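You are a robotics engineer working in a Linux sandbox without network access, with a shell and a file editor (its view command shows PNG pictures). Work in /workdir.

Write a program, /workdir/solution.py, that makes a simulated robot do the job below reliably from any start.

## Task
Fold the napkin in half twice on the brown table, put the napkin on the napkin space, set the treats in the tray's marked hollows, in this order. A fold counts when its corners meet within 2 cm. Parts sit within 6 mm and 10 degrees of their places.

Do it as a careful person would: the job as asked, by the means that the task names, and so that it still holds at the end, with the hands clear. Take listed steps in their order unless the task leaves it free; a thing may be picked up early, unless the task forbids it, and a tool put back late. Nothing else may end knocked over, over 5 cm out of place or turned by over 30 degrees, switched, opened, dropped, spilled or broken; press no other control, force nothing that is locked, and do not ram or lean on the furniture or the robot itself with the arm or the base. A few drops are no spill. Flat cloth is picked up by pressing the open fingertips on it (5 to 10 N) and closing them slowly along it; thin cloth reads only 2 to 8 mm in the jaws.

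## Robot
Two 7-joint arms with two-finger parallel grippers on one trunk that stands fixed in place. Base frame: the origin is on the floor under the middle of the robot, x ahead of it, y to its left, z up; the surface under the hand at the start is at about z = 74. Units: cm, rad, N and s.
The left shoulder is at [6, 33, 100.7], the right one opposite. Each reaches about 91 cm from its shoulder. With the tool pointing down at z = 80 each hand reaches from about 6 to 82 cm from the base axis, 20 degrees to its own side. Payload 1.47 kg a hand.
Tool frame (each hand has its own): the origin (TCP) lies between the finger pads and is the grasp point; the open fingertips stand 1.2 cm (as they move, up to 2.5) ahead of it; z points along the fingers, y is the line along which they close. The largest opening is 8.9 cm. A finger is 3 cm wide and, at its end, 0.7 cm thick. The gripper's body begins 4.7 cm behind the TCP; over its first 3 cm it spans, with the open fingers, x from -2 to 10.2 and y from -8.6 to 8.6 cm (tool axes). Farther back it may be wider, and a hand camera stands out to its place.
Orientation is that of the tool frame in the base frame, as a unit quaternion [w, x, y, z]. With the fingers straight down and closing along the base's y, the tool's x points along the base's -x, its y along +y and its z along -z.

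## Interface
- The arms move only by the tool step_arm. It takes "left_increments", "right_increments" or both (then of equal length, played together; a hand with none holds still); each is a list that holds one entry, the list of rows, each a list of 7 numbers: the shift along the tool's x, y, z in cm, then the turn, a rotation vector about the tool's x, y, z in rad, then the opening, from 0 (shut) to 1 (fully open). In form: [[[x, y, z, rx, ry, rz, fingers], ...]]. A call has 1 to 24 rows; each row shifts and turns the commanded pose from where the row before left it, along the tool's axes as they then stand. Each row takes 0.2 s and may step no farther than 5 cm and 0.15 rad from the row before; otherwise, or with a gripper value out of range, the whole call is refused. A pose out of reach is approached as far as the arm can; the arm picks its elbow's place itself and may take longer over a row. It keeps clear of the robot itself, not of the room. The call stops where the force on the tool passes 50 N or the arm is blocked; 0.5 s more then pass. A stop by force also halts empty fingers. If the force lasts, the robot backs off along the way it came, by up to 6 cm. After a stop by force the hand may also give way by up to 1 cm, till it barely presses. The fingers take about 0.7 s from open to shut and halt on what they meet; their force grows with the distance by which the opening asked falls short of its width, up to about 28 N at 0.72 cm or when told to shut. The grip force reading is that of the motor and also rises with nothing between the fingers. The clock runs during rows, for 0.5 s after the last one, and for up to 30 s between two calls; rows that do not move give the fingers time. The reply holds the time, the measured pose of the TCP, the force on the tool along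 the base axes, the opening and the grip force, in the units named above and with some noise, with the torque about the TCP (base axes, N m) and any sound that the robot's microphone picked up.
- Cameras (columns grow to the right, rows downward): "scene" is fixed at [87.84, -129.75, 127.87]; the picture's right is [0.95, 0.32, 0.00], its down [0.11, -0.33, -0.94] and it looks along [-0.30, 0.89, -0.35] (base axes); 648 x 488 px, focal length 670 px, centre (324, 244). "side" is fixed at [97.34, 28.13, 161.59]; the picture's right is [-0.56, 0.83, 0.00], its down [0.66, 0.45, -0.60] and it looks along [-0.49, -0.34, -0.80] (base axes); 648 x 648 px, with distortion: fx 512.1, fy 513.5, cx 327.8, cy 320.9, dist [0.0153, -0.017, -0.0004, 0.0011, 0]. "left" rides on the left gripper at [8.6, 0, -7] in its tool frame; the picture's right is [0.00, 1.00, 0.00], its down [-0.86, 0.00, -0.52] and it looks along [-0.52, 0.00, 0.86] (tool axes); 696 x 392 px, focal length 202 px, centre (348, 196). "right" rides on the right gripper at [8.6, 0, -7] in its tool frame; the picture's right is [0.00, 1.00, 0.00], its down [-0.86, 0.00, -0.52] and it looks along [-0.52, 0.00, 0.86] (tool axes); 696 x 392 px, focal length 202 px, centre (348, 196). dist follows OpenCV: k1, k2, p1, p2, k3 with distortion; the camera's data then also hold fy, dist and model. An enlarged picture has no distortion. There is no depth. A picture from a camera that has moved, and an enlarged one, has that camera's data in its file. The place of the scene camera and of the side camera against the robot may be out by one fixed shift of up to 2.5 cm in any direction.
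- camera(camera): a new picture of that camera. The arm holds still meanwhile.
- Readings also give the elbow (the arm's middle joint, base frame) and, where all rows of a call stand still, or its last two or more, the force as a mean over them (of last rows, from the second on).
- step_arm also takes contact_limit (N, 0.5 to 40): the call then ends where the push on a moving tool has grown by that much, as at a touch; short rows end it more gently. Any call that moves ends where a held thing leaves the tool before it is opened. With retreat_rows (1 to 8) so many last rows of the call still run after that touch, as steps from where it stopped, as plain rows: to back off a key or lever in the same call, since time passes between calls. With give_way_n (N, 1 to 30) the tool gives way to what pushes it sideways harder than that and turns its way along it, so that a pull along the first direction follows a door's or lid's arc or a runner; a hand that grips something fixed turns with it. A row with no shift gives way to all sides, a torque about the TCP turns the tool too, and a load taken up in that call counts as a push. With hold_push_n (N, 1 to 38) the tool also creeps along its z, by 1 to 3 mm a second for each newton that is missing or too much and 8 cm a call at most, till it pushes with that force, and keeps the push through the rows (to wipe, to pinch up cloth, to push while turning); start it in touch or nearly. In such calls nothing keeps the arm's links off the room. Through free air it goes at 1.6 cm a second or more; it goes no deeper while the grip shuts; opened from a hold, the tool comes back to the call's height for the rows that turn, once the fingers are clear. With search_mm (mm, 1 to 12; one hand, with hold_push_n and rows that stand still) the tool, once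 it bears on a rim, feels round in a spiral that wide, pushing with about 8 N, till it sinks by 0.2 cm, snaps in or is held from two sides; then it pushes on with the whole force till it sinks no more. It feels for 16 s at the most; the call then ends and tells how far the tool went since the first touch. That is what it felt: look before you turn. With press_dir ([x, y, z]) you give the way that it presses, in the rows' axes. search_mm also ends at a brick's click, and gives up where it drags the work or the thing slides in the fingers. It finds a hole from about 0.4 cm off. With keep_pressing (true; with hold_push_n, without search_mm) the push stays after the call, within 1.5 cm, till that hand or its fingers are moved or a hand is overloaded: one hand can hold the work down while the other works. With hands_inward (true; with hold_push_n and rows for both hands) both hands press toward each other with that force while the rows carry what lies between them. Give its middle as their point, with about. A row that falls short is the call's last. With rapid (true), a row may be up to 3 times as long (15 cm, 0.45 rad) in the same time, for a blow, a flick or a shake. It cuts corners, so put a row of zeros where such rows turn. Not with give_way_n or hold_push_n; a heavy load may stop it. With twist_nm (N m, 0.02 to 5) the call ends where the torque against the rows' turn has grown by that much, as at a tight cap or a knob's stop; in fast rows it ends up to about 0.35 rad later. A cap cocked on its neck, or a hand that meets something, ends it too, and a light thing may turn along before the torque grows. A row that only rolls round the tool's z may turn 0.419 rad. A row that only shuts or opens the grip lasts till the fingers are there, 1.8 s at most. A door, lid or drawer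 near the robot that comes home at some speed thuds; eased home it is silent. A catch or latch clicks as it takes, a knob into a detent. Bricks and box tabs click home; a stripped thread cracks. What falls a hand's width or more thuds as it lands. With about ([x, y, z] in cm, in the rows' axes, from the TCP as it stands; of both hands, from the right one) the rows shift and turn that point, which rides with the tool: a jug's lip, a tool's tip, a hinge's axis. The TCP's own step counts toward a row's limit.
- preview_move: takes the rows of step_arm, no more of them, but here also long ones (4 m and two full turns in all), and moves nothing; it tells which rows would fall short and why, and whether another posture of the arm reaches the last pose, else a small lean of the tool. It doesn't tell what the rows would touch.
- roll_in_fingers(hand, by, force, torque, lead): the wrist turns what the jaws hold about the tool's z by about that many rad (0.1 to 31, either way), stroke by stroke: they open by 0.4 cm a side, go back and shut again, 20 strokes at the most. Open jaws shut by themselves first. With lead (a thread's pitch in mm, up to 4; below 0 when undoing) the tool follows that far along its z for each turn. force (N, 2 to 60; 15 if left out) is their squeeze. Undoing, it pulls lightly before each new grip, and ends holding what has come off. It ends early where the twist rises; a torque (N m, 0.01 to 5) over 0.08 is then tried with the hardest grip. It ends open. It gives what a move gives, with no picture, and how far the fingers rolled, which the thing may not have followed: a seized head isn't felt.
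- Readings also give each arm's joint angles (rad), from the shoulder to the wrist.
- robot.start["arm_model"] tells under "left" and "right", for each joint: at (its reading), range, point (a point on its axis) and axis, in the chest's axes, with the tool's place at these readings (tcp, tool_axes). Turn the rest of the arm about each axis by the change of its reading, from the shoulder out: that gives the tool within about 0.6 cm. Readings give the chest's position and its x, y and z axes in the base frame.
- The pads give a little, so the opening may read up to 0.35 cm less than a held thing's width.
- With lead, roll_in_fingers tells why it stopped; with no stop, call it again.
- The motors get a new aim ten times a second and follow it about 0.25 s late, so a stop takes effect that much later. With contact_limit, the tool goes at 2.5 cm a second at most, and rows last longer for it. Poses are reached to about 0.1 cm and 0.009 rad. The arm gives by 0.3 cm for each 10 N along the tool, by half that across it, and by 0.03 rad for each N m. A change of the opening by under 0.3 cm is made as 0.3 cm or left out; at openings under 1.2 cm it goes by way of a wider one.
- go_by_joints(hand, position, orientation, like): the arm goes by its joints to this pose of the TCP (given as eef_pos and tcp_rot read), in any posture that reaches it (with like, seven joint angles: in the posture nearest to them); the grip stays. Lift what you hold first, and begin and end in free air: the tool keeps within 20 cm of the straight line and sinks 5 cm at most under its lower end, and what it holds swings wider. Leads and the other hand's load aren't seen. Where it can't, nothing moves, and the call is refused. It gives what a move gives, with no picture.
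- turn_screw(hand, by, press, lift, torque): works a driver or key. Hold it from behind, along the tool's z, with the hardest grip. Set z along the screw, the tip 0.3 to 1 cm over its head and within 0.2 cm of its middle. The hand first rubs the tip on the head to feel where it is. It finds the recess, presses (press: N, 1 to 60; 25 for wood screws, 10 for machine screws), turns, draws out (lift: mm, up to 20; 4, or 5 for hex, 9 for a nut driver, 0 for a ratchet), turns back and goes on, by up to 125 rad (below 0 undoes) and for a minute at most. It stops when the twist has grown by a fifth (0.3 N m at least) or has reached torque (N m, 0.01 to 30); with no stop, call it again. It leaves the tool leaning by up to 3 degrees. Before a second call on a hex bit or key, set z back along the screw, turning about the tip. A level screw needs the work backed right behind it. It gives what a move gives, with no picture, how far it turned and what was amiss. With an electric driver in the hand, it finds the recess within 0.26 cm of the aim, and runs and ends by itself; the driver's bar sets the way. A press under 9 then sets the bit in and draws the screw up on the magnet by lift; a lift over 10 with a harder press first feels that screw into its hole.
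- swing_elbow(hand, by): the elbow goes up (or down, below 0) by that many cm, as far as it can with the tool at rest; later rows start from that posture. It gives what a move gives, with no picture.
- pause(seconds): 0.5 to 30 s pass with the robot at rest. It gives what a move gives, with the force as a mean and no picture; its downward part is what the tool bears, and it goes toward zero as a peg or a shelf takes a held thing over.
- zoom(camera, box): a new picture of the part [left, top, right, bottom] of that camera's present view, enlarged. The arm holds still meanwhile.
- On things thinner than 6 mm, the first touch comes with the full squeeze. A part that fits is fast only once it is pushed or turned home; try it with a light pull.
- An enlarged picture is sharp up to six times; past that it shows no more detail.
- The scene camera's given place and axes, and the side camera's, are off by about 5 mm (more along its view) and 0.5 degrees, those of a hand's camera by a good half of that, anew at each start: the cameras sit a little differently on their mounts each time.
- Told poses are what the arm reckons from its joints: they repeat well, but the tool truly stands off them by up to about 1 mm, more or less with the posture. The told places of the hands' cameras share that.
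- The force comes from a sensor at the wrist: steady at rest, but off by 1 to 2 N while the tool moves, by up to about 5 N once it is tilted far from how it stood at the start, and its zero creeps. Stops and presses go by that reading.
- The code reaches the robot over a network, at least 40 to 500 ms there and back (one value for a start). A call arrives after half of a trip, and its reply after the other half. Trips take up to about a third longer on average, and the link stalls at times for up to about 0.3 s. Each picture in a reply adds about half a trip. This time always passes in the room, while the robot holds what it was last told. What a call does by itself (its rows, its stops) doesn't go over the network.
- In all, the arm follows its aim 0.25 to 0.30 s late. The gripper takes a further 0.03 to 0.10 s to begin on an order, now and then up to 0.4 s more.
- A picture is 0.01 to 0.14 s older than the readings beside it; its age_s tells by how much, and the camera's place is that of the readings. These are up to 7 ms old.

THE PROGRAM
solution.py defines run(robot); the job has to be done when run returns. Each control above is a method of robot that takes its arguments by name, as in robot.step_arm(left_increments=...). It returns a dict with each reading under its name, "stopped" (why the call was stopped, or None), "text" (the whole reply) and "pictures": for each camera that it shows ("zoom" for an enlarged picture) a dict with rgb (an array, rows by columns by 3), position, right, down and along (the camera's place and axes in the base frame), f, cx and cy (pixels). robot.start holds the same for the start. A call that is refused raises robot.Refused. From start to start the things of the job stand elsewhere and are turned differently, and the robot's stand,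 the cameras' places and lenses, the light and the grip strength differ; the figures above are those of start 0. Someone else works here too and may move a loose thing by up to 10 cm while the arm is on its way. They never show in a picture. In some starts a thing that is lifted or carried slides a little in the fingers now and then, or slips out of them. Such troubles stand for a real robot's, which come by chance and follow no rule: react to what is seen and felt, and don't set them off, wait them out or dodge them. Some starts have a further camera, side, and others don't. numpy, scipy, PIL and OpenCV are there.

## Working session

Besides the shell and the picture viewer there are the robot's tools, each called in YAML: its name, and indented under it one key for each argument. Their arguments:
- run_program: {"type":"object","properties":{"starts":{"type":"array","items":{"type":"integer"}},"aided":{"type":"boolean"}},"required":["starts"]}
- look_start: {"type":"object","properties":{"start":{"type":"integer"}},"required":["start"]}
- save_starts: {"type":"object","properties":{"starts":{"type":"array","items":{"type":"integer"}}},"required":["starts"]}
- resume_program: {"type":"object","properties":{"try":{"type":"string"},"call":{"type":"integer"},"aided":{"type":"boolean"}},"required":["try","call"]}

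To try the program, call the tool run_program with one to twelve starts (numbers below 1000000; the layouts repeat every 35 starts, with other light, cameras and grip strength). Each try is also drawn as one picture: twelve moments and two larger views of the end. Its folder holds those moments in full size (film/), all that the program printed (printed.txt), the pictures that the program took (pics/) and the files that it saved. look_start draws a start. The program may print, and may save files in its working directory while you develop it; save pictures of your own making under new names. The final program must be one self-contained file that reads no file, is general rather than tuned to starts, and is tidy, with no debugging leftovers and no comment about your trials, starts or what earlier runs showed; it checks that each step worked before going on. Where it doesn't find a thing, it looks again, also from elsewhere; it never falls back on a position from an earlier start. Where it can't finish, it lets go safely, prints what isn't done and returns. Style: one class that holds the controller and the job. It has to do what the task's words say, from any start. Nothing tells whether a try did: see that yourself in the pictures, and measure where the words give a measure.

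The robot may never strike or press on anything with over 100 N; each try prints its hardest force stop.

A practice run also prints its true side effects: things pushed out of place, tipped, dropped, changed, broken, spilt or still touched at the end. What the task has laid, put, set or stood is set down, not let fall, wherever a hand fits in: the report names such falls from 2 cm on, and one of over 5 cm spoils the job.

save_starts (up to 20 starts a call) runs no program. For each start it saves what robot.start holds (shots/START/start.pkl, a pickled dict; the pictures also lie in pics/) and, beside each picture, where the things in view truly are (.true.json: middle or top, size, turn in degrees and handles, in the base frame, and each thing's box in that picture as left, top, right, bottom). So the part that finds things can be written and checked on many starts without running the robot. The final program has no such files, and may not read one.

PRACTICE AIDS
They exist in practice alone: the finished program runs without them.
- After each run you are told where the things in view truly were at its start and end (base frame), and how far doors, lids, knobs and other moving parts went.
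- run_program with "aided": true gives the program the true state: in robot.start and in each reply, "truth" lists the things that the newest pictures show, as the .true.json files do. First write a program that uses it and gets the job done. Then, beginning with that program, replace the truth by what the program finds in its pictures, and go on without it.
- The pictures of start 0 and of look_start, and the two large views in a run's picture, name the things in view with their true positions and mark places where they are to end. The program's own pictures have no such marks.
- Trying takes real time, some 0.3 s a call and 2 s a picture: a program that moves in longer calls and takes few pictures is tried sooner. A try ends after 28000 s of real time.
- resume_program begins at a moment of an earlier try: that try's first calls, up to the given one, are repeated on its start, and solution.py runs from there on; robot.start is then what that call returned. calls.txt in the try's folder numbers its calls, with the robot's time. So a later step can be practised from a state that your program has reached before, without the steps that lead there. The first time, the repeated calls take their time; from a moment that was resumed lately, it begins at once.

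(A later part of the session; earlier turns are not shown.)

```bash
cd /workdir && ls && cat dev.py && cat solution.py
```

```text
__pycache__
ana.py
dev.py
kin.py
mont.py
pics
runs
shots
solution.py
start0
tools_truth.py
v
import time, pickle, json
def log(*a):
    with open('log.txt','a') as f: print(*a,file=f)
import numpy as np, cv2
from scipy.spatial.transform import Rotation as Rot
DOWN=np.diag([-1.,1,-1])
def rot(yaw=0,pitch=0):
    return Rot.from_euler('z',yaw,degrees=True).as_matrix()@DOWN@Rot.from_euler('y',pitch,degrees=True).as_matrix()
class Dev:
    def __init__(s,robot):
        s.r=robot; s.last=robot.start; s.n=0
        s.grip={h:min(1,s.last[h+'_grip_width']/8.89) for h in('left','right')}
    def pose(s,h):
        q=s.last[h+'_tcp_rot']
        return np.array(s.last[h+'_eef_pos'],float),Rot.from_quat([*q[1:],q[0]]).as_matrix()
    def call(s,name,**k):
        t=time.time(); r=getattr(s.r,name)(**k)
        if 'left_eef_pos' in r: s.last=r
        s.dt=time.time()-t
        return r
    def show(s,tag,hands=('left','right')):
        r=s.last
        log(tag,'t=%.1f'%r['time_s'],'dt=%.1f'%s.dt,r['stopped'],list(r.get('pictures',{})),*[f"\n   {h} {r[h+'_eef_pos']} F{r[h+'_ft_force']} w{r[h+'_grip_width']} gf{r[h+'_finger_force']} q{np.round(r[h+'_joint angles'],2).tolist()}" for h in hands])
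    def nap(s):
        for t in (s.last.get('truth') or {}).get('things',[]) if isinstance(s.last.get('truth'),dict) else (s.last.get('truth') or []):
            if t['name']=='napkin': return t
    def path(s,paths,step=4.,turn=.13,**k):
        # paths: hand -> list of (p,R,g); equal lengths
        rows={h:[] for h in paths}; cur={h:(*s.pose(h),s.grip[h]) for h in paths}
        for i in range(len(next(iter(paths.values())))):
            n=1
            for h in paths:
                p,R,g=paths[h][i]; p0,R0,g0=cur[h]
                n=max(n,int(np.ceil(np.linalg.norm(p-p0)/step)),int(np.ceil(Rot.from_matrix(R0.T@R).magnitude()/turn)))
            for h in paths:
                p,R,g=paths[h][i]; p0,R0,g0=cur[h]; g=g0 if g is None else g
                rv=Rot.from_matrix(R0.T@R).as_rotvec()/n; Rc=R0
                for j in range(n):
                    rows[h].append([*map(float,Rc.T@(np.array(p)-p0)/n),*map(float,rv),float(g)]); Rc=Rc@Rot.from_rotvec(rv).as_matrix()
                cur[h]=(np.array(p,float),R,g); s.grip[h]=g
        N=len(next(iter(rows.values())))
        for a in range(0,N,24):
            r=s.call('step_arm',**{h+'_increments':[rows[h][a:a+24]] for h in rows},**k)
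            if r['stopped']: break
        return r
    def go(s,h,p,R=None,g=None,**k):
        return s.path({h:[(np.array(p,float),s.pose(h)[1] if R is None else R,g)]},**k)
    def save(s,name,pic):
        pickle.dump(pic,open(name+'.pkl','wb'))
    def start_no(s):
        import os,re
        return int(re.search(r'start(\d+)',os.getcwd()).group(1))
    def arms(s):
        from kin import Arm
        m=s.r.start.get('arm_model') or pickle.load(open('/workdir/shots/9/start.pkl','rb'))['arm_model']
        return {h:Arm(m[h],np.array(s.r.start['chest position'])) for h in('left','right')}
    def joints(s,h,p,R):
        q,e=s.arms()[h].ik(np.array(p,float),R,[0,0,0,2,0,1,0],rest=np.array([0,0,0,2,0,1,0.]))
        x=Rot.from_matrix(R).as_quat()
        return s.call('go_by_joints',hand=h,position=[float(v) for v in p],orientation=[float(v) for v in (x[3],*x[:3])],like=q.tolist())
    def snap(s,tag,c,rad=24,cam='scene'):
        P=s.cams[cam]; H,W=P['rgb'].shape[:2]
        v=np.array(c,float)-P['position']; z=v@P['along']; u=P['cx']+P['f']*(v@P['right'])/z; w=P['cy']+P['f']*(v@P['down'])/z
        a=P['f']*rad/z; b=a*.75
        r=s.r.zoom(camera=cam,box=[int(max(0,u-a)),int(max(0,w-b)),int(min(W,u+a)),int(min(H,w+b))])
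        im=cv2.resize(r['pictures']['zoom']['rgb'][...,::-1],(400,300),interpolation=cv2.INTER_AREA)
        cv2.putText(im,tag,(4,16),0,.55,(255,255,0),2); s.sheet.append(im)
        ims=s.sheet+[im*0]*(-len(s.sheet)%4)
        cv2.imwrite('sheet.png',np.vstack([np.hstack(ims[i:i+4]) for i in range(0,len(ims),4)]))
        n=[t for t in r.get('truth',[]) if t['name']=='napkin']
        if n:
            c=np.array(n[0]['own_corners']); s.oc=c
            log(tag,'t=%.1f'%s.last['time_s'],'real %.0f'%(time.time()-s.t0),c.tolist(),'top',n[0]['top_z'],'open',n[0]['lies_open'],'ctr',n[0]['centre'])
    def setup(s):
        s.cams=pickle.load(open(s.r.start['pictures'],'rb')) if 0 else s.r.start['pictures']; s.sheet=[]; s.t0=time.time()
        if 'scene' not in s.cams: s.cams={'scene':s.r.camera(camera='scene')['pictures']['scene']}
    def pinch(s,hands,push=7,n=8):
        k={h+'_increments':[[[0,0,0,0,0,0,s.grip[h]]]*3+[[0,0,0,0,0,0,float(g)] for g in np.linspace(s.grip[h],0,n+1)[1:]]+[[0]*7]*2] for h in hands}
        s.call('step_arm',hold_push_n=push,**k)
        for h in hands: s.grip[h]=0
        s.show('pinch',hands)

    def pinch2(s,spec,push=7,n=8,stay=1.):
        # spec: hand -> (G, dvec, w, R): inner finger at G, stays there
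        s.path({h:[(np.r_[(G-dv*w/2)[:2],82],R,w/8.89),(np.r_[(G-dv*w/2)[:2],77.1],R,None)] for h,(G,dv,w,R) in spec.items()})
        k={}
        for h,(G,dv,w,R) in spec.items():
            sh=R.T@dv*w/2/n*stay
            k[h+'_increments']=[[[0,0,0,0,0,0,s.grip[h]]]*4+[[*map(float,sh),0,0,0,float(g)] for g in np.linspace(s.grip[h],0,n+1)[1:]]+[[0]*7]*2]
            s.grip[h]=0
        s.call('step_arm',hold_push_n=push,**k); s.show('pinch',list(spec))
        return [s.last[h+'_grip_width'] for h in spec]
def facing(dv,xdir):
    y=np.array(dv,float); z=np.array([0,0,-1.]); x=np.cross(y,z)
    if x@xdir<0: x,y=-x,-y
    return np.stack([x,y,z],1)
def unit(v):
    v=np.array(v,float); v[2]=0; return v/np.linalg.norm(v)
UP=np.array([0,0,1.])
def arc(p0,p1,R,H,tilt,n=14,zend=.5,z0=74.05):
    e=unit(p1-p0); ax=np.cross(UP,e); out=[]
    for t in np.linspace(0,np.pi,n+1)[1:]:
        f=.25*(1-np.cos(t))+.5*t/np.pi
        p=p0+(p1-p0)*f; p[2]=z0+zend*f+H*np.sin(t)
        Ri=Rot.from_rotvec(ax*np.radians(tilt)*min(1,1.3*f)).as_matrix()@R
        out.append((p-2.5*Ri[:,2],Ri,None))
    return out
def handsnap(s,tag,h,box=(228,130,468,310)):
    r=s.r.zoom(camera=h,box=list(box))
    im=cv2.resize(r['pictures']['zoom']['rgb'][...,::-1],(400,300),interpolation=cv2.INTER_AREA)
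    cv2.putText(im,tag,(4,16),0,.55,(255,255,0),2); s.sheet.append(im)
    ims=s.sheet+[im*0]*(-len(s.sheet)%4)
    cv2.imwrite('sheet.png',np.vstack([np.hstack(ims[i:i+4]) for i in range(0,len(ims),4)]))
Dev.handsnap=handsnap
def lay(tip0,end,e,R,Lh,tilt=0,extra=2.,zend=74.7,n=8):
    # tip0: present tip; end: final tip xy; e: laying direction
    ax=np.cross(UP,e); a=np.r_[end[:2],74]-e*(Lh+extra+2)
    pts=[(np.r_[tip0[:2],74+Lh+3],0),(a+UP*(Lh+2.5),0),(a+e*2+UP*(Lh-.3),0)]
    for f in np.linspace(0,1,n+1)[1:]:
        pts.append((a+e*(2+(Lh+extra)*(1-(1-f)**1.4))+UP*((Lh-.3)*(1-f)+(zend-74)*f),f))
    out=[]
    for p,f in pts:
        Ri=Rot.from_rotvec(ax*np.radians(tilt)*f).as_matrix()@R
        out.append((p-2.5*Ri[:,2],Ri,None))
    return out
def gaps(c,pairs): return [np.round(c[a]-c[b],1).tolist() for a,b in pairs]
def dirv(a): return np.array([np.cos(np.radians(a)),np.sin(np.radians(a)),0])
def pair(M,phi,half,tau,inward=False,pitch=0,e=None):
    # tip poses of both hands on a crease with middle M, direction phi (right->left)
    u=dirv(phi); n=np.cross(UP,u); out={}
    for h,s in(('left',1),('right',-1)):
        R=facing(n,u*(s if not(inward and h=='right') else -s))
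        R=Rot.from_rotvec(n*np.radians(tau)*s).as_matrix()@R
        p=np.array(M,float)+u*s*half
        out[h]=(p-2.5*R[:,2]+UP*1.5*np.sin(np.radians(tau)),R,None)
    return out
def laypts(end,e,Lh,extra=2.,zend=74.7,n=8):
    a=np.r_[end[:2],74]-e*(Lh+extra+2)
    pts=[a+UP*(Lh+2.5),a+e*2+UP*(Lh-.3)]
    for f in np.linspace(0,1,n+1)[1:]:
        pts.append(a+e*(2+(Lh+extra)*(1-(1-f)**1.4))+UP*((Lh-.3)*(1-f)+(zend-74)*f))
    return pts
def both(s,L,g=None,**k):
    return s.path({h:[(x[h][0],x[h][1],g if x[h][2] is None else x[h][2]) for x in L] for h in L[0]},**k)
def press(s,hands,w,push=7,n=8,to=0,pre=4):
    k={h+'_increments':[[[0,0,0,0,0,0,s.grip[h]]]*pre+[[0,0,0,0,0,0,float(g)] for g in np.linspace(s.grip[h],to/8.89,n+1)[1:]]+[[0,0,0,0,0,0,to/8.89]]*2] for h in hands}
    for h in hands: s.grip[h]=to/8.89
    s.call('step_arm',hold_push_n=push,**k); s.show('pinch',hands)
    return [s.last[h+'_grip_width'] for h in hands]
Dev.both=both; Dev.press=press
def withg(x,g): return {h:(v[0],v[1],g) for h,v in x.items()}
def at(M,z): return np.r_[np.array(M)[:2],z]
def spread(c): return round(max(np.linalg.norm(a-b) for a in c for b in c),1)
def ext(w): return np.interp(w,[0,3,4.5,6,7,8,8.9],[2.5,2.47,2.36,2.15,1.9,1.6,1.2])
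import sys; sys.path.insert(0,'/workdir')
from dev import *
# w2, tau, half, mode3, w3
V=[(7,12,6,'A',5),(6,12,6,'B',8.8),(8,15,5.5,'C',5),(7,8,6.2,'A',7),(7,15,5,'B',7),(6.5,12,6,'C',7)]
H=('left','right')
def run(robot):
    d=Dev(robot); d.setup(); v=V[(d.start_no()-9)//35]; w2,tau,half,mode,w3=v; w=4.5
    c=np.array(d.nap()['own_corners']); M=c.mean(0); C=M+[0,0,5]
    u=c[0]+c[3]-c[1]-c[2]; phi=np.degrees(np.arctan2(u[1],u[0]))
    P=pair(at(M,92),phi,14,0,True)
    for h in H: d.joints(h,*P[h][:2])
    d.both([pair(at(M,z),phi,14,0,True) for z in(79,74.6)],w/8.89)
    ws=d.press(H,w); Lh=16-w/2; p1=20; e=dirv(p1+90); pts=laypts(M+e*5.5,e,Lh)
    L=[pair(at(M,pts[0][2]),phi,14,0,True)]+[pair(at(M+(pts[0]-M)*f,pts[0][2]),phi+(p1-phi)*f,14,0,True) for f in np.linspace(0,1,9)[1:]]
    d.both(L,step=2.5); d.show('turned'); d.snap('hang',C)
    d.both([pair(p,p1,14,0,True) for p in pts[1:]],step=2.5); d.show('laid')
    E=pair(pts[-1],p1,14,0,True)
    d.both([withg(E,g) for g in(.15,.3,.45,.45)]+[pair(pts[-1]+e*2+UP*1.5,p1,14,0,True),pair(pts[-1]+e*3+UP*14,p1,14,0,True)])
    d.snap('open',C); c=d.oc; g1=gaps(c,((0,3),(1,2)))
    u=c[0]+c[3]-c[1]-c[2]; p2=np.degrees(np.arctan2(u[1],u[0]))+90; M=c.mean(0)+dirv(p2)*7.7
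    P=pair(at(M,88),p2,12,tau)
    d.both([{'left':(d.pose('left')[0]+[0,8,0],d.pose('left')[1],None),'right':(d.pose('right')[0]+[0,-16,0],d.pose('right')[1],None)}])
    d.both([P,pair(at(M,80),p2,half,tau),pair(at(M,74.8-2.5+ext(w2)),p2,half,tau)],w2/8.89,turn=.15); d.show('pre2')
    ws+=d.press(H,w2,n=10); d.snap('pinch2',C)
    e=dirv(p2-90); Lh=16-w2/2; pts=laypts(M+e*(8-w2/2),e,Lh,zend=75)
    d.both([pair(p,p2,half,tau) for p in [at(M,pts[0][2]),pts[0]]],step=2.5); d.snap('hang2',C)
    d.both([pair(p,p2,half,tau) for p in pts[1:]],step=2.5)
    E=pair(pts[-1],p2,half,tau)
    d.both([withg(E,g) for g in(.15,.3,.45,.45)]+[pair(pts[-1]+e*2+UP*2,p2,half,tau),pair(pts[-1]+e*3+UP*10,p2,half+3,tau)])
    d.snap('open2',C,16); c=d.oc; s2=spread(c)
    M=c.mean(0)+dirv(p2)*7.7+e*7.7; T=np.array([40.6,-24.9,74.8])
    def one(p,ph): R=facing(dirv(ph-90),dirv(ph)); return {'left':(p-2.5*R[:,2],R,None)}
    F=(lambda p,ph:pair(p,ph,half-1,tau+3)) if mode=='C' else one
    if mode!='C': d.go('right',[45,-15,100],step=5); d.go('right',[40,-58,100],step=5)
    G=M if mode=='B' else M+e*(8.8-w3/2)
    d.both([F(at(G,80),p2),F(at(G,75-2.5+ext(w3)),p2)],w3/8.89); ws+=d.press(list(F(G,p2)),w3,n=10); d.snap('pinch3',C,16)
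    e3=dirv(0)
    if mode=='B':
        d.both([F(at(G,86),p2)],step=2.5); d.snap('hang3',C)
        d.both([F(at(T,86),90),F(at(T,75.6),90)],step=3); d.press(['left'],0,push=5,to=w3,pre=3); d.both([F(at(T,88),90)])
    else:
        Lh=15.5-(w3-1)/2-.5; pts=[p+UP*.8 for p in laypts(T+e3*(Lh-8),e3,Lh,extra=.5,zend=75)]
        d.both([F(at(G-e*5,82),p2),F(at(G-e*7,pts[0][2]+1),p2)],step=2.5); d.snap('hang3',C)
        d.both([F(pts[0]+UP,90)],step=3); d.both([F(p,90) for p in pts],step=2.5)
        d.both([withg(F(pts[-1],90),g) for g in(.15,.3,.4,.4)]+[F(pts[-1]+e3*1+UP*2,90),F(pts[-1]+e3*2+UP*12,90)])
    d.snap('end',T,16); d.snap('end',T,16,'side'); c=d.oc
    print(v,ws,'fold1',g1,'fold2',s2,'end',spread(c),'real %.0f'%(time.time()-d.t0))
```

```bash
cd /workdir && cat kin.py mont.py ana.py tools_truth.py; ls runs | tail -20; ls shots/0 shots/0/pics
```

```text
import numpy as np
from scipy.spatial.transform import Rotation as Rot
def rodr(a,t):
    K=np.array([[0,-a[2],a[1]],[a[2],0,-a[0]],[-a[1],a[0],0]])
    return np.eye(3)+np.sin(t)*K+(1-np.cos(t))*K@K
class Arm:
    def __init__(s,m,chest):
        s.at=np.array(m['at']); s.lim=np.array(m['range']); s.pt=np.array(m['point'])+chest
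        s.ax=np.array(m['axis']); s.ax/=np.linalg.norm(s.ax,axis=1)[:,None]
        s.tcp=np.array(m['tcp'])+chest; s.R=Rot.from_matrix(np.array(m['tool_axes']).T).as_matrix()
    def fk(s,q):
        R=np.eye(3); t=np.zeros(3); P=[];A=[]
        for i in range(7):
            P.append(R@s.pt[i]+t); A.append(R@s.ax[i])
            Ri=rodr(s.ax[i],q[i]-s.at[i]); t=t+R@(s.pt[i]-Ri@s.pt[i]); R=R@Ri
        return R@s.tcp+t,R@s.R,np.array(P),np.array(A)
    def ik(s,p,R,q0,rest=None,margin=.08,it=80):
        q=np.array(q0,float); lo=s.lim[:,0]+margin; hi=s.lim[:,1]-margin
        for k in range(it):
            pp,RR,P,A=s.fk(q)
            e=np.r_[(p-pp)/30,Rot.from_matrix(R@RR.T).as_rotvec()]
            J=np.vstack([np.cross(A,pp-P).T/30,A.T])
            Ji=J.T@np.linalg.inv(J@J.T+1e-3*np.eye(6))
            dq=Ji@e
            if rest is not None and k<it//2: dq+=(np.eye(7)-Ji@J)@(rest-q)*.3
            elif np.linalg.norm(e)<1e-3: break
            q=np.clip(q+dq*min(1,.4/(np.abs(dq).max()+1e-9)),lo,hi)
        return q,np.linalg.norm(e)
import sys,glob,cv2,numpy as np,re
pre=sys.argv[1]; sel=list(map(int,sys.argv[2].split(','))); sc=float(sys.argv[3]) if len(sys.argv)>3 else 1; per=int(sys.argv[4]) if len(sys.argv)>4 else 1
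rows=[]
for r in sorted(glob.glob(f'runs/{pre}_start*'),key=lambda x:int(x.split('start')[1])):
    if len(sys.argv)>5 and r.split('start')[1] not in sys.argv[5].split(','): continue
    im=cv2.imread(r+'/sheet.png')
    if im is None: continue
    cells=[im[y:y+300,x:x+400] for y in range(0,im.shape[0],300) for x in range(0,1600,400)]
    cells=[c for c in cells if c.any()]
    row=np.hstack([cells[i] if -len(cells)<=i<len(cells) else cells[0]*0 for i in sel]); cv2.putText(row,r.split('start')[1],(4,290),0,.9,(0,255,255),2); rows.append(row)
rows+=[rows[0]*0]*(-len(rows)%per)
M=np.vstack([np.hstack(rows[i:i+per]) for i in range(0,len(rows),per)])
cv2.imwrite('v/m.png',cv2.resize(M,None,fx=sc,fy=sc,interpolation=cv2.INTER_AREA))
import sys,glob,re,numpy as np
pre=sys.argv[1]; tags=dict(t.split(':') for t in sys.argv[2].split(','))
for r in sorted(glob.glob(f'runs/{pre}_start*'),key=lambda x:int(x.split('start')[1])):
    print(r.split('start')[1]); seen=set()
    for l in open(r+'/log.txt'):
        m=re.match(r'(\w+) t=\S+ real \d+ (\[\[.*?\]\]) top (\S+) open (\S+) ctr (\[.*\])',l)
        if not m or m[1] not in tags or m[1] in seen: continue
        seen.add(m[1]); c=np.array(eval(m[2])); a=np.radians(float(tags[m[1]])); B=np.array([[np.cos(a),np.sin(a),0],[-np.sin(a),np.cos(a),0],[0,0,1]])
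        k=(c-c.mean(0))@B.T
        print('  %-7s'%m[1],' | '.join(' '.join('%5.1f'%x for x in k[:,i]) for i in range(3)),' spread %.1f'%max(np.linalg.norm(p-q) for p in c for q in c),'top',m[3],'open',m[4])
import json,glob,pickle,sys
def truth(s):
    out={}
    for f in sorted(glob.glob(f'shots/{s}/pics/*.true.json')):
        for t in json.load(open(f))['things']:
            out.setdefault(t['name'],t)
    return out
if __name__=='__main__':
  for s in map(int,sys.argv[1:]):
    d=pickle.load(open(f'shots/{s}/start.pkl','rb'))
    print('==',s,list(d['pictures']),d['left_eef_pos'],d['right_eef_pos'],d['chest position'], d['left_tcp_rot'], d['right_tcp_rot'])
    for n,t in truth(s).items():
        print('  ',n,{k:v for k,v in t.items() if k not in('name','box','own_corners')})
006_start44
006_start79
006_start9
007_start114
007_start149
007_start184
007_start44
007_start79
007_start9
008_start114
008_start149
008_start44
008_start79
008_start9
009_start114
009_start149
009_start184
009_start44
009_start79
009_start9
shots/0:
pics
start.pkl

shots/0/pics:
000_left.json
000_left.png
000_left.true.json
000_right.json
000_right.png
000_right.true.json
000_scene.json
000_scene.png
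000_scene.true.json
000_side.json
000_side.png
000_side.true.json
```

View /workdir/start0/pics/000_scene.png

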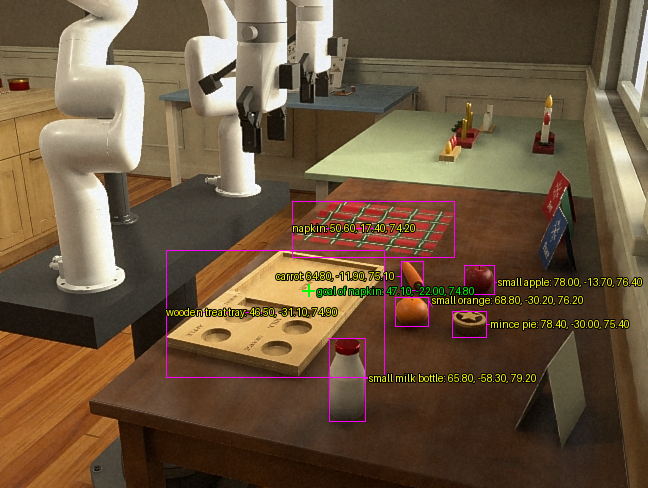

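View /workdir/start0/pics/000_side.png

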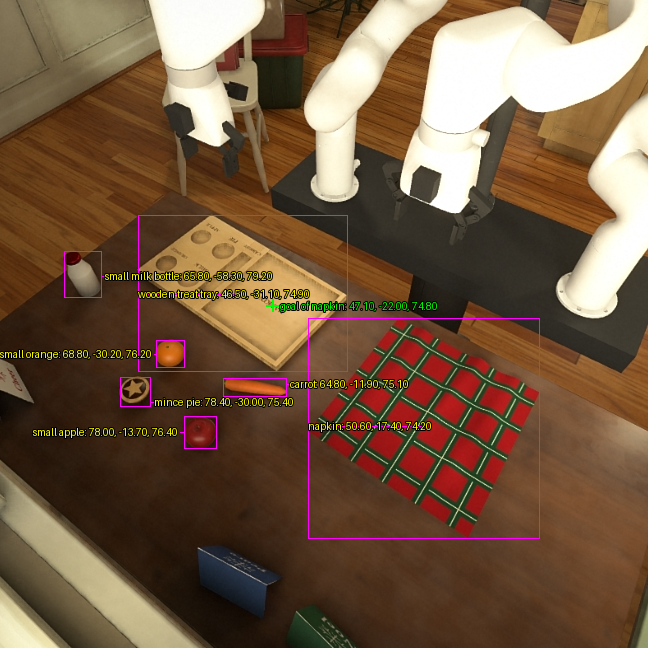

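View /workdir/runs/009_start114/sheet.png

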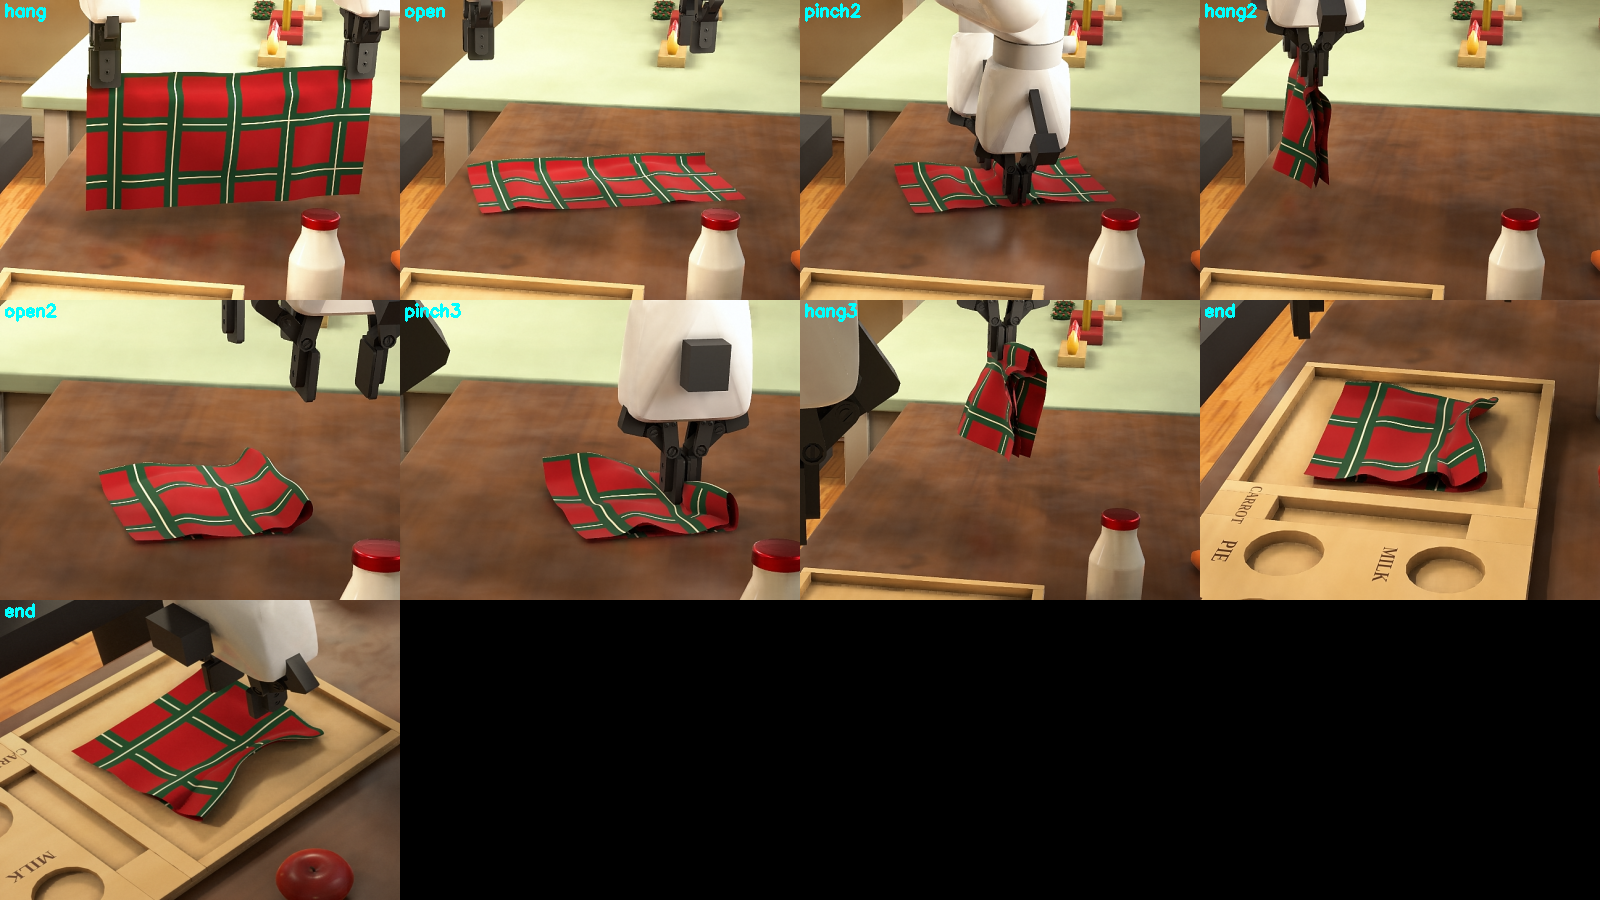

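```bash
cd /workdir && python tools_truth.py 0 6 9; python ana.py 009 open:110,open2:20,end:0; cat shots/0/pics/000_scene.true.json | head -c 2500
```

```text
== 0 ['scene', 'right', 'left', 'side'] [38.72, 5.76, 106.33] [44.48, -34.42, 105.03] [-0.01, 0.01, 100.71] [0.0, 0.0, 1.0, -0.001] [0.0, -0.001, 1.0, 0.0]
   napkin {'centre': [50.6, 17.4, 74.2], 'corners': [[34.2, 2.1, 74.0], [66.2, 1.2, 74.1], [66.8, 33.1, 74.0], [34.8, 33.3, 74.0]], 'top_z': 75.2, 'lies_open': 1.0}
   brown table {'top': [66.0, -5.0, 74.0], 'size': [123.0, 68.0], 'yaw': -90.0}
   napkin space {'top': [47.1, -22.0, 74.8], 'size': [20.8, 20.8], 'yaw': -94.0}
   wooden treat tray {'centre': [46.5, -31.1, 74.9], 'size': [41.3, 23.0, 1.8], 'yaw': -94.0, 'tilt': 0, 'foot_top_z': [74.0, 75.8]}
   small milk bottle {'centre': [65.8, -58.3, 79.2], 'size': [4.8, 4.8, 10.4], 'yaw': 145.0, 'tilt': 0, 'foot_top_z': [74.0, 84.4]}
   mince pie {'centre': [78.4, -30.0, 75.4], 'size': [5.5, 5.5, 2.9], 'yaw': -69.0, 'tilt': 0, 'foot_top_z': [74.0, 76.9]}
   small orange {'centre': [68.8, -30.2, 76.2], 'size': [5.6, 5.6, 4.4], 'yaw': 134.0, 'tilt': 0, 'foot_top_z': [74.0, 78.4]}
   small apple {'centre': [78.0, -13.7, 76.4], 'size': [5.5, 5.5, 4.8], 'yaw': -91.0, 'tilt': 0, 'foot_top_z': [74.0, 78.8]}
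   carrot {'centre': [64.8, -11.9, 75.1], 'size': [2.5, 2.5, 11.6], 'yaw': 25.0, 'tilt': 89, 'foot_top_z': [73.6, 76.7]}
== 6 ['scene', 'right', 'left', 'side'] [42.71, 17.8, 99.93] [41.18, -21.14, 104.64] [0.01, 0.0, 100.7] [0.0, 0.0, 1.0, 0.0] [0.001, 0.001, 1.0, 0.0]
   napkin {'centre': [46.8, 30.6, 74.2], 'corners': [[61.3, 13.3, 74.1], [64.0, 45.1, 74.0], [32.1, 47.5, 74.0], [29.4, 16.5, 74.0]], 'top_z': 75.2, 'lies_open': 1.0}
   brown table {'top': [61.0, 5.0, 74.0], 'size': [123.0, 68.0], 'yaw': -90.0}
   napkin space {'top': [43.3, -34.4, 74.8], 'size': [20.8, 20.8], 'yaw': 94.0}
   wooden treat tray {'centre': [42.7, -25.3, 74.9], 'size': [41.3, 23.0, 1.8], 'yaw': 94.0, 'tilt': 0, 'foot_top_z': [74.0, 75.8]}
   small milk bottle {'centre': [65.0, -17.1, 79.2], 'size': [4.8, 4.8, 10.4], 'yaw': -48.0, 'tilt': 0, 'foot_top_z': [74.0, 84.4]}
   mince pie {'centre': [49.6, 4.1, 75.4], 'size': [5.5, 5.5, 2.9], 'yaw': 103.0, 'tilt': 0, 'foot_top_z': [74.0, 76.9]}
   small orange {'centre': [67.1, -28.0, 76.2], 'size': [5.6, 5.6, 4.4], 'yaw': 45.0, 'tilt': 0, 'foot_top_z': [74.0, 78.4]}
   small apple {'centre': [72.4, -2.2, 76.4], 'size': [5.5, 5.5, 4.8], 'yaw': 96.0, 'tilt': 0, 'foot_top_z': [74.0, 78.8]}
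   carrot {'centre': [65.1, 0.5, 75.1], 'size': [2.5, 2.5, 11.6], 'yaw': -9.0, 'tilt': 89, 'foot_top_z': [73.6, 76.7]}
== 9 ['scene', 'right', 'left', 'side'] [38.94, 3.93, 107.12] [42.21, -32.76, 106.51] [0.01, 0.0, 100.7] [0.0, 0.001, 1.0, 0.0] [-0.001, -0.001, 1.0, -0.002]
   napkin {'centre': [44.9, 19.4, 74.2], 'corners': [[29.0, 3.7, 74.0], [60.9, 3.6, 74.1], [60.6, 35.5, 74.0], [28.7, 34.8, 74.0]], 'top_z': 75.2, 'lies_open': 1.0}
   brown table {'top': [61.0, -5.0, 74.0], 'size': [123.0, 68.0], 'yaw': -90.0}
   napkin space {'top': [40.6, -24.9, 74.8], 'size': [20.8, 20.8], 'yaw': -90.0}
   wooden treat tray {'centre': [40.6, -34.0, 74.9], 'size': [41.3, 23.0, 1.8], 'yaw': -90.0, 'tilt': 0, 'foot_top_z': [74.0, 75.8]}
   small milk bottle {'centre': [58.3, -16.3, 79.2], 'size': [4.8, 4.8, 10.4], 'yaw': -78.0, 'tilt': 0, 'foot_top_z': [74.0, 84.4]}
   mince pie {'centre': [67.8, -21.0, 75.4], 'size': [5.5, 5.5, 2.9], 'yaw': -178.0, 'tilt': 0, 'foot_top_z': [74.0, 76.9]}
   small orange {'centre': [61.1, -39.9, 76.2], 'size': [5.6, 5.6, 4.4], 'yaw': 114.0, 'tilt': 0, 'foot_top_z': [74.0, 78.4]}
   small apple {'centre': [58.9, -31.1, 76.4], 'size': [5.5, 5.5, 4.8], 'yaw': -89.0, 'tilt': 0, 'foot_top_z': [74.0, 78.8]}
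   carrot {'centre': [68.6, -6.7, 75.1], 'size': [2.5, 2.5, 11.6], 'yaw': 22.0, 'tilt': 89, 'foot_top_z': [73.6, 76.7]}
9
  open      0.5   0.4  -0.5  -0.3 | -16.1  15.6  15.9 -15.4 |   0.1  -0.3  -0.2   0.6  spread 32.0 top 76.3 open 0.49
  open2    -0.2   0.2  -0.5   0.5 |   0.1   0.1  -1.3   1.1 |  -0.0   0.0   0.0  -0.0  spread 2.6 top 76.9 open 0.23
  end      -0.6  -0.5  -0.9   2.1 |  -0.4   0.1  -1.6   2.0 |  -0.1   0.1  -0.1  -0.1  spread 4.7 top 77.9 open 0.21
44
  open      0.3   0.5  -0.4  -0.5 | -16.1  15.7  16.1 -15.6 |  -0.1  -0.1   0.0   0.1  spread 32.2 top 75.9 open 0.49
  open2    -0.6  -0.2  -0.4   1.2 |   1.2   0.4  -1.5  -0.1 |   0.0   0.0   0.0   0.0  spread 2.6 top 77.0 open 0.22
  end       0.1  -0.4  -1.8   2.0 |   0.9   0.4  -1.0  -0.3 |  -0.2   0.0   0.5  -0.2  spread 3.9 top 78.4 open 0.15
79
  open      0.4   0.4  -0.5  -0.3 | -16.1  15.8  16.1 -15.8 |  -0.0  -0.0   0.1  -0.0  spread 32.2 top 75.8 open 0.5
  open2    -0.1  -0.0  -0.4   0.5 |   0.5   1.1  -1.4  -0.2 |   0.0   0.0  -0.0  -0.0  spread 2.6 top 77.2 open 0.24
  end       0.5  -0.4  -0.8   0.7 |   0.1   1.1  -1.3   0.0 |   0.2  -0.1  -0.1  -0.1  spread 2.4 top 77.6 open 0.21
114
  open      0.3   0.5  -0.5  -0.3 | -15.9  15.8  15.9 -15.8 |  -0.1  -0.1   0.2  -0.1  spread 31.9 top 75.8 open 0.49
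  open2    -0.0   0.2  -0.8   0.6 |   0.3   0.3  -0.6   0.0 |  -0.1  -0.1   0.2  -0.2  spread 1.6 top 77.0 open 0.23
  end      -0.2  -0.1  -0.8   1.1 |  -0.4  -0.1  -1.2   1.9 |  -0.2   0.0   0.7  -0.5  spread 3.8 top 77.2 open 0.2
149
  open      0.4   0.5  -0.5  -0.3 | -16.1  15.8  15.9 -15.6 |  -0.0  -0.0   0.1  -0.0  spread 32.1 top 75.8 open 0.49
  open2    -0.0  -0.1  -0.7   0.8 |  -0.3   0.2  -0.7   0.8 |   0.0   0.0   0.0  -0.1  spread 2.1 top 77.4 open 0.22
  end      -0.0  -0.5  -0.9   1.5 |  -0.1   0.3  -1.3   1.0 |  -0.1   0.0   0.4  -0.3  spread 3.4 top 77.6 open 0.18
184
  open      0.2   0.5  -0.3  -0.4 | -16.1  15.8  16.1 -15.8 |  -0.2  -0.2   0.1   0.3  spread 32.2 top 75.9 open 0.49
  open2    -0.5   0.1  -0.3   0.7 |   0.7  -0.0  -1.1   0.4 |  -0.0  -0.0   0.1  -0.0  spread 1.8 top 77.5 open 0.24
  end       0.0  -0.5  -0.9   1.4 |   0.3   0.4  -1.1   0.3 |   0.0   0.0   0.0   0.0  spread 2.7 top 78.1 open 0.19
{"time_s": 0.0, "things": [{"name": "napkin", "centre": [50.6, 17.4, 74.2], "corners": [[34.2, 2.1, 74.0], [66.2, 1.2, 74.1], [66.8, 33.1, 74.0], [34.8, 33.3, 74.0]], "top_z": 75.2, "own_corners": [[34.8, 33.3, 74.0], [34.2, 2.1, 74.0], [66.2, 1.2, 74.1], [66.8, 33.1, 74.0]], "lies_open": 1.0, "box": [292, 201, 454, 257]}, {"name": "brown table", "top": [66.0, -5.0, 74.0], "size": [123.0, 68.0], "yaw": -90.0}, {"name": "napkin space", "top": [47.1, -22.0, 74.8], "size": [20.8, 20.8], "yaw": -94.0}, {"name": "wooden treat tray", "centre": [46.5, -31.1, 74.9], "size": [41.3, 23.0, 1.8], "yaw": -94.0, "tilt": 0, "foot_top_z": [74.0, 75.8], "box": [166, 250, 384, 377]}, {"name": "small milk bottle", "centre": [65.8, -58.3, 79.2], "size": [4.8, 4.8, 10.4], "yaw": 145.0, "tilt": 0, "foot_top_z": [74.0, 84.4], "box": [329, 338, 365, 421]}, {"name": "mince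 pie", "centre": [78.4, -30.0, 75.4], "size": [5.5, 5.5, 2.9], "yaw": -69.0, "tilt": 0, "foot_top_z": [74.0, 76.9], "box": [452, 311, 486, 337]}, {"name": "small orange", "centre": [68.8, -30.2, 76.2], "size": [5.6, 5.6, 4.4], "yaw": 134.0, "tilt": 0, "foot_top_z": [74.0, 78.4], "box": [395, 297, 428, 326]}, {"name": "small apple", "centre": [78.0, -13.7, 76.4], "size": [5.5, 5.5, 4.8], "yaw": -91.0, "tilt": 0, "foot_top_z": [74.0, 78.8], "box": [464, 265, 494, 294]}, {"name": "carrot", "centre": [64.8, -11.9, 75.1], "size": [2.5, 2.5, 11.6], "yaw": 25.0, "tilt": 89, "foot_top_z": [73.6, 76.7], "box": [401, 261, 423, 290]}]}
```

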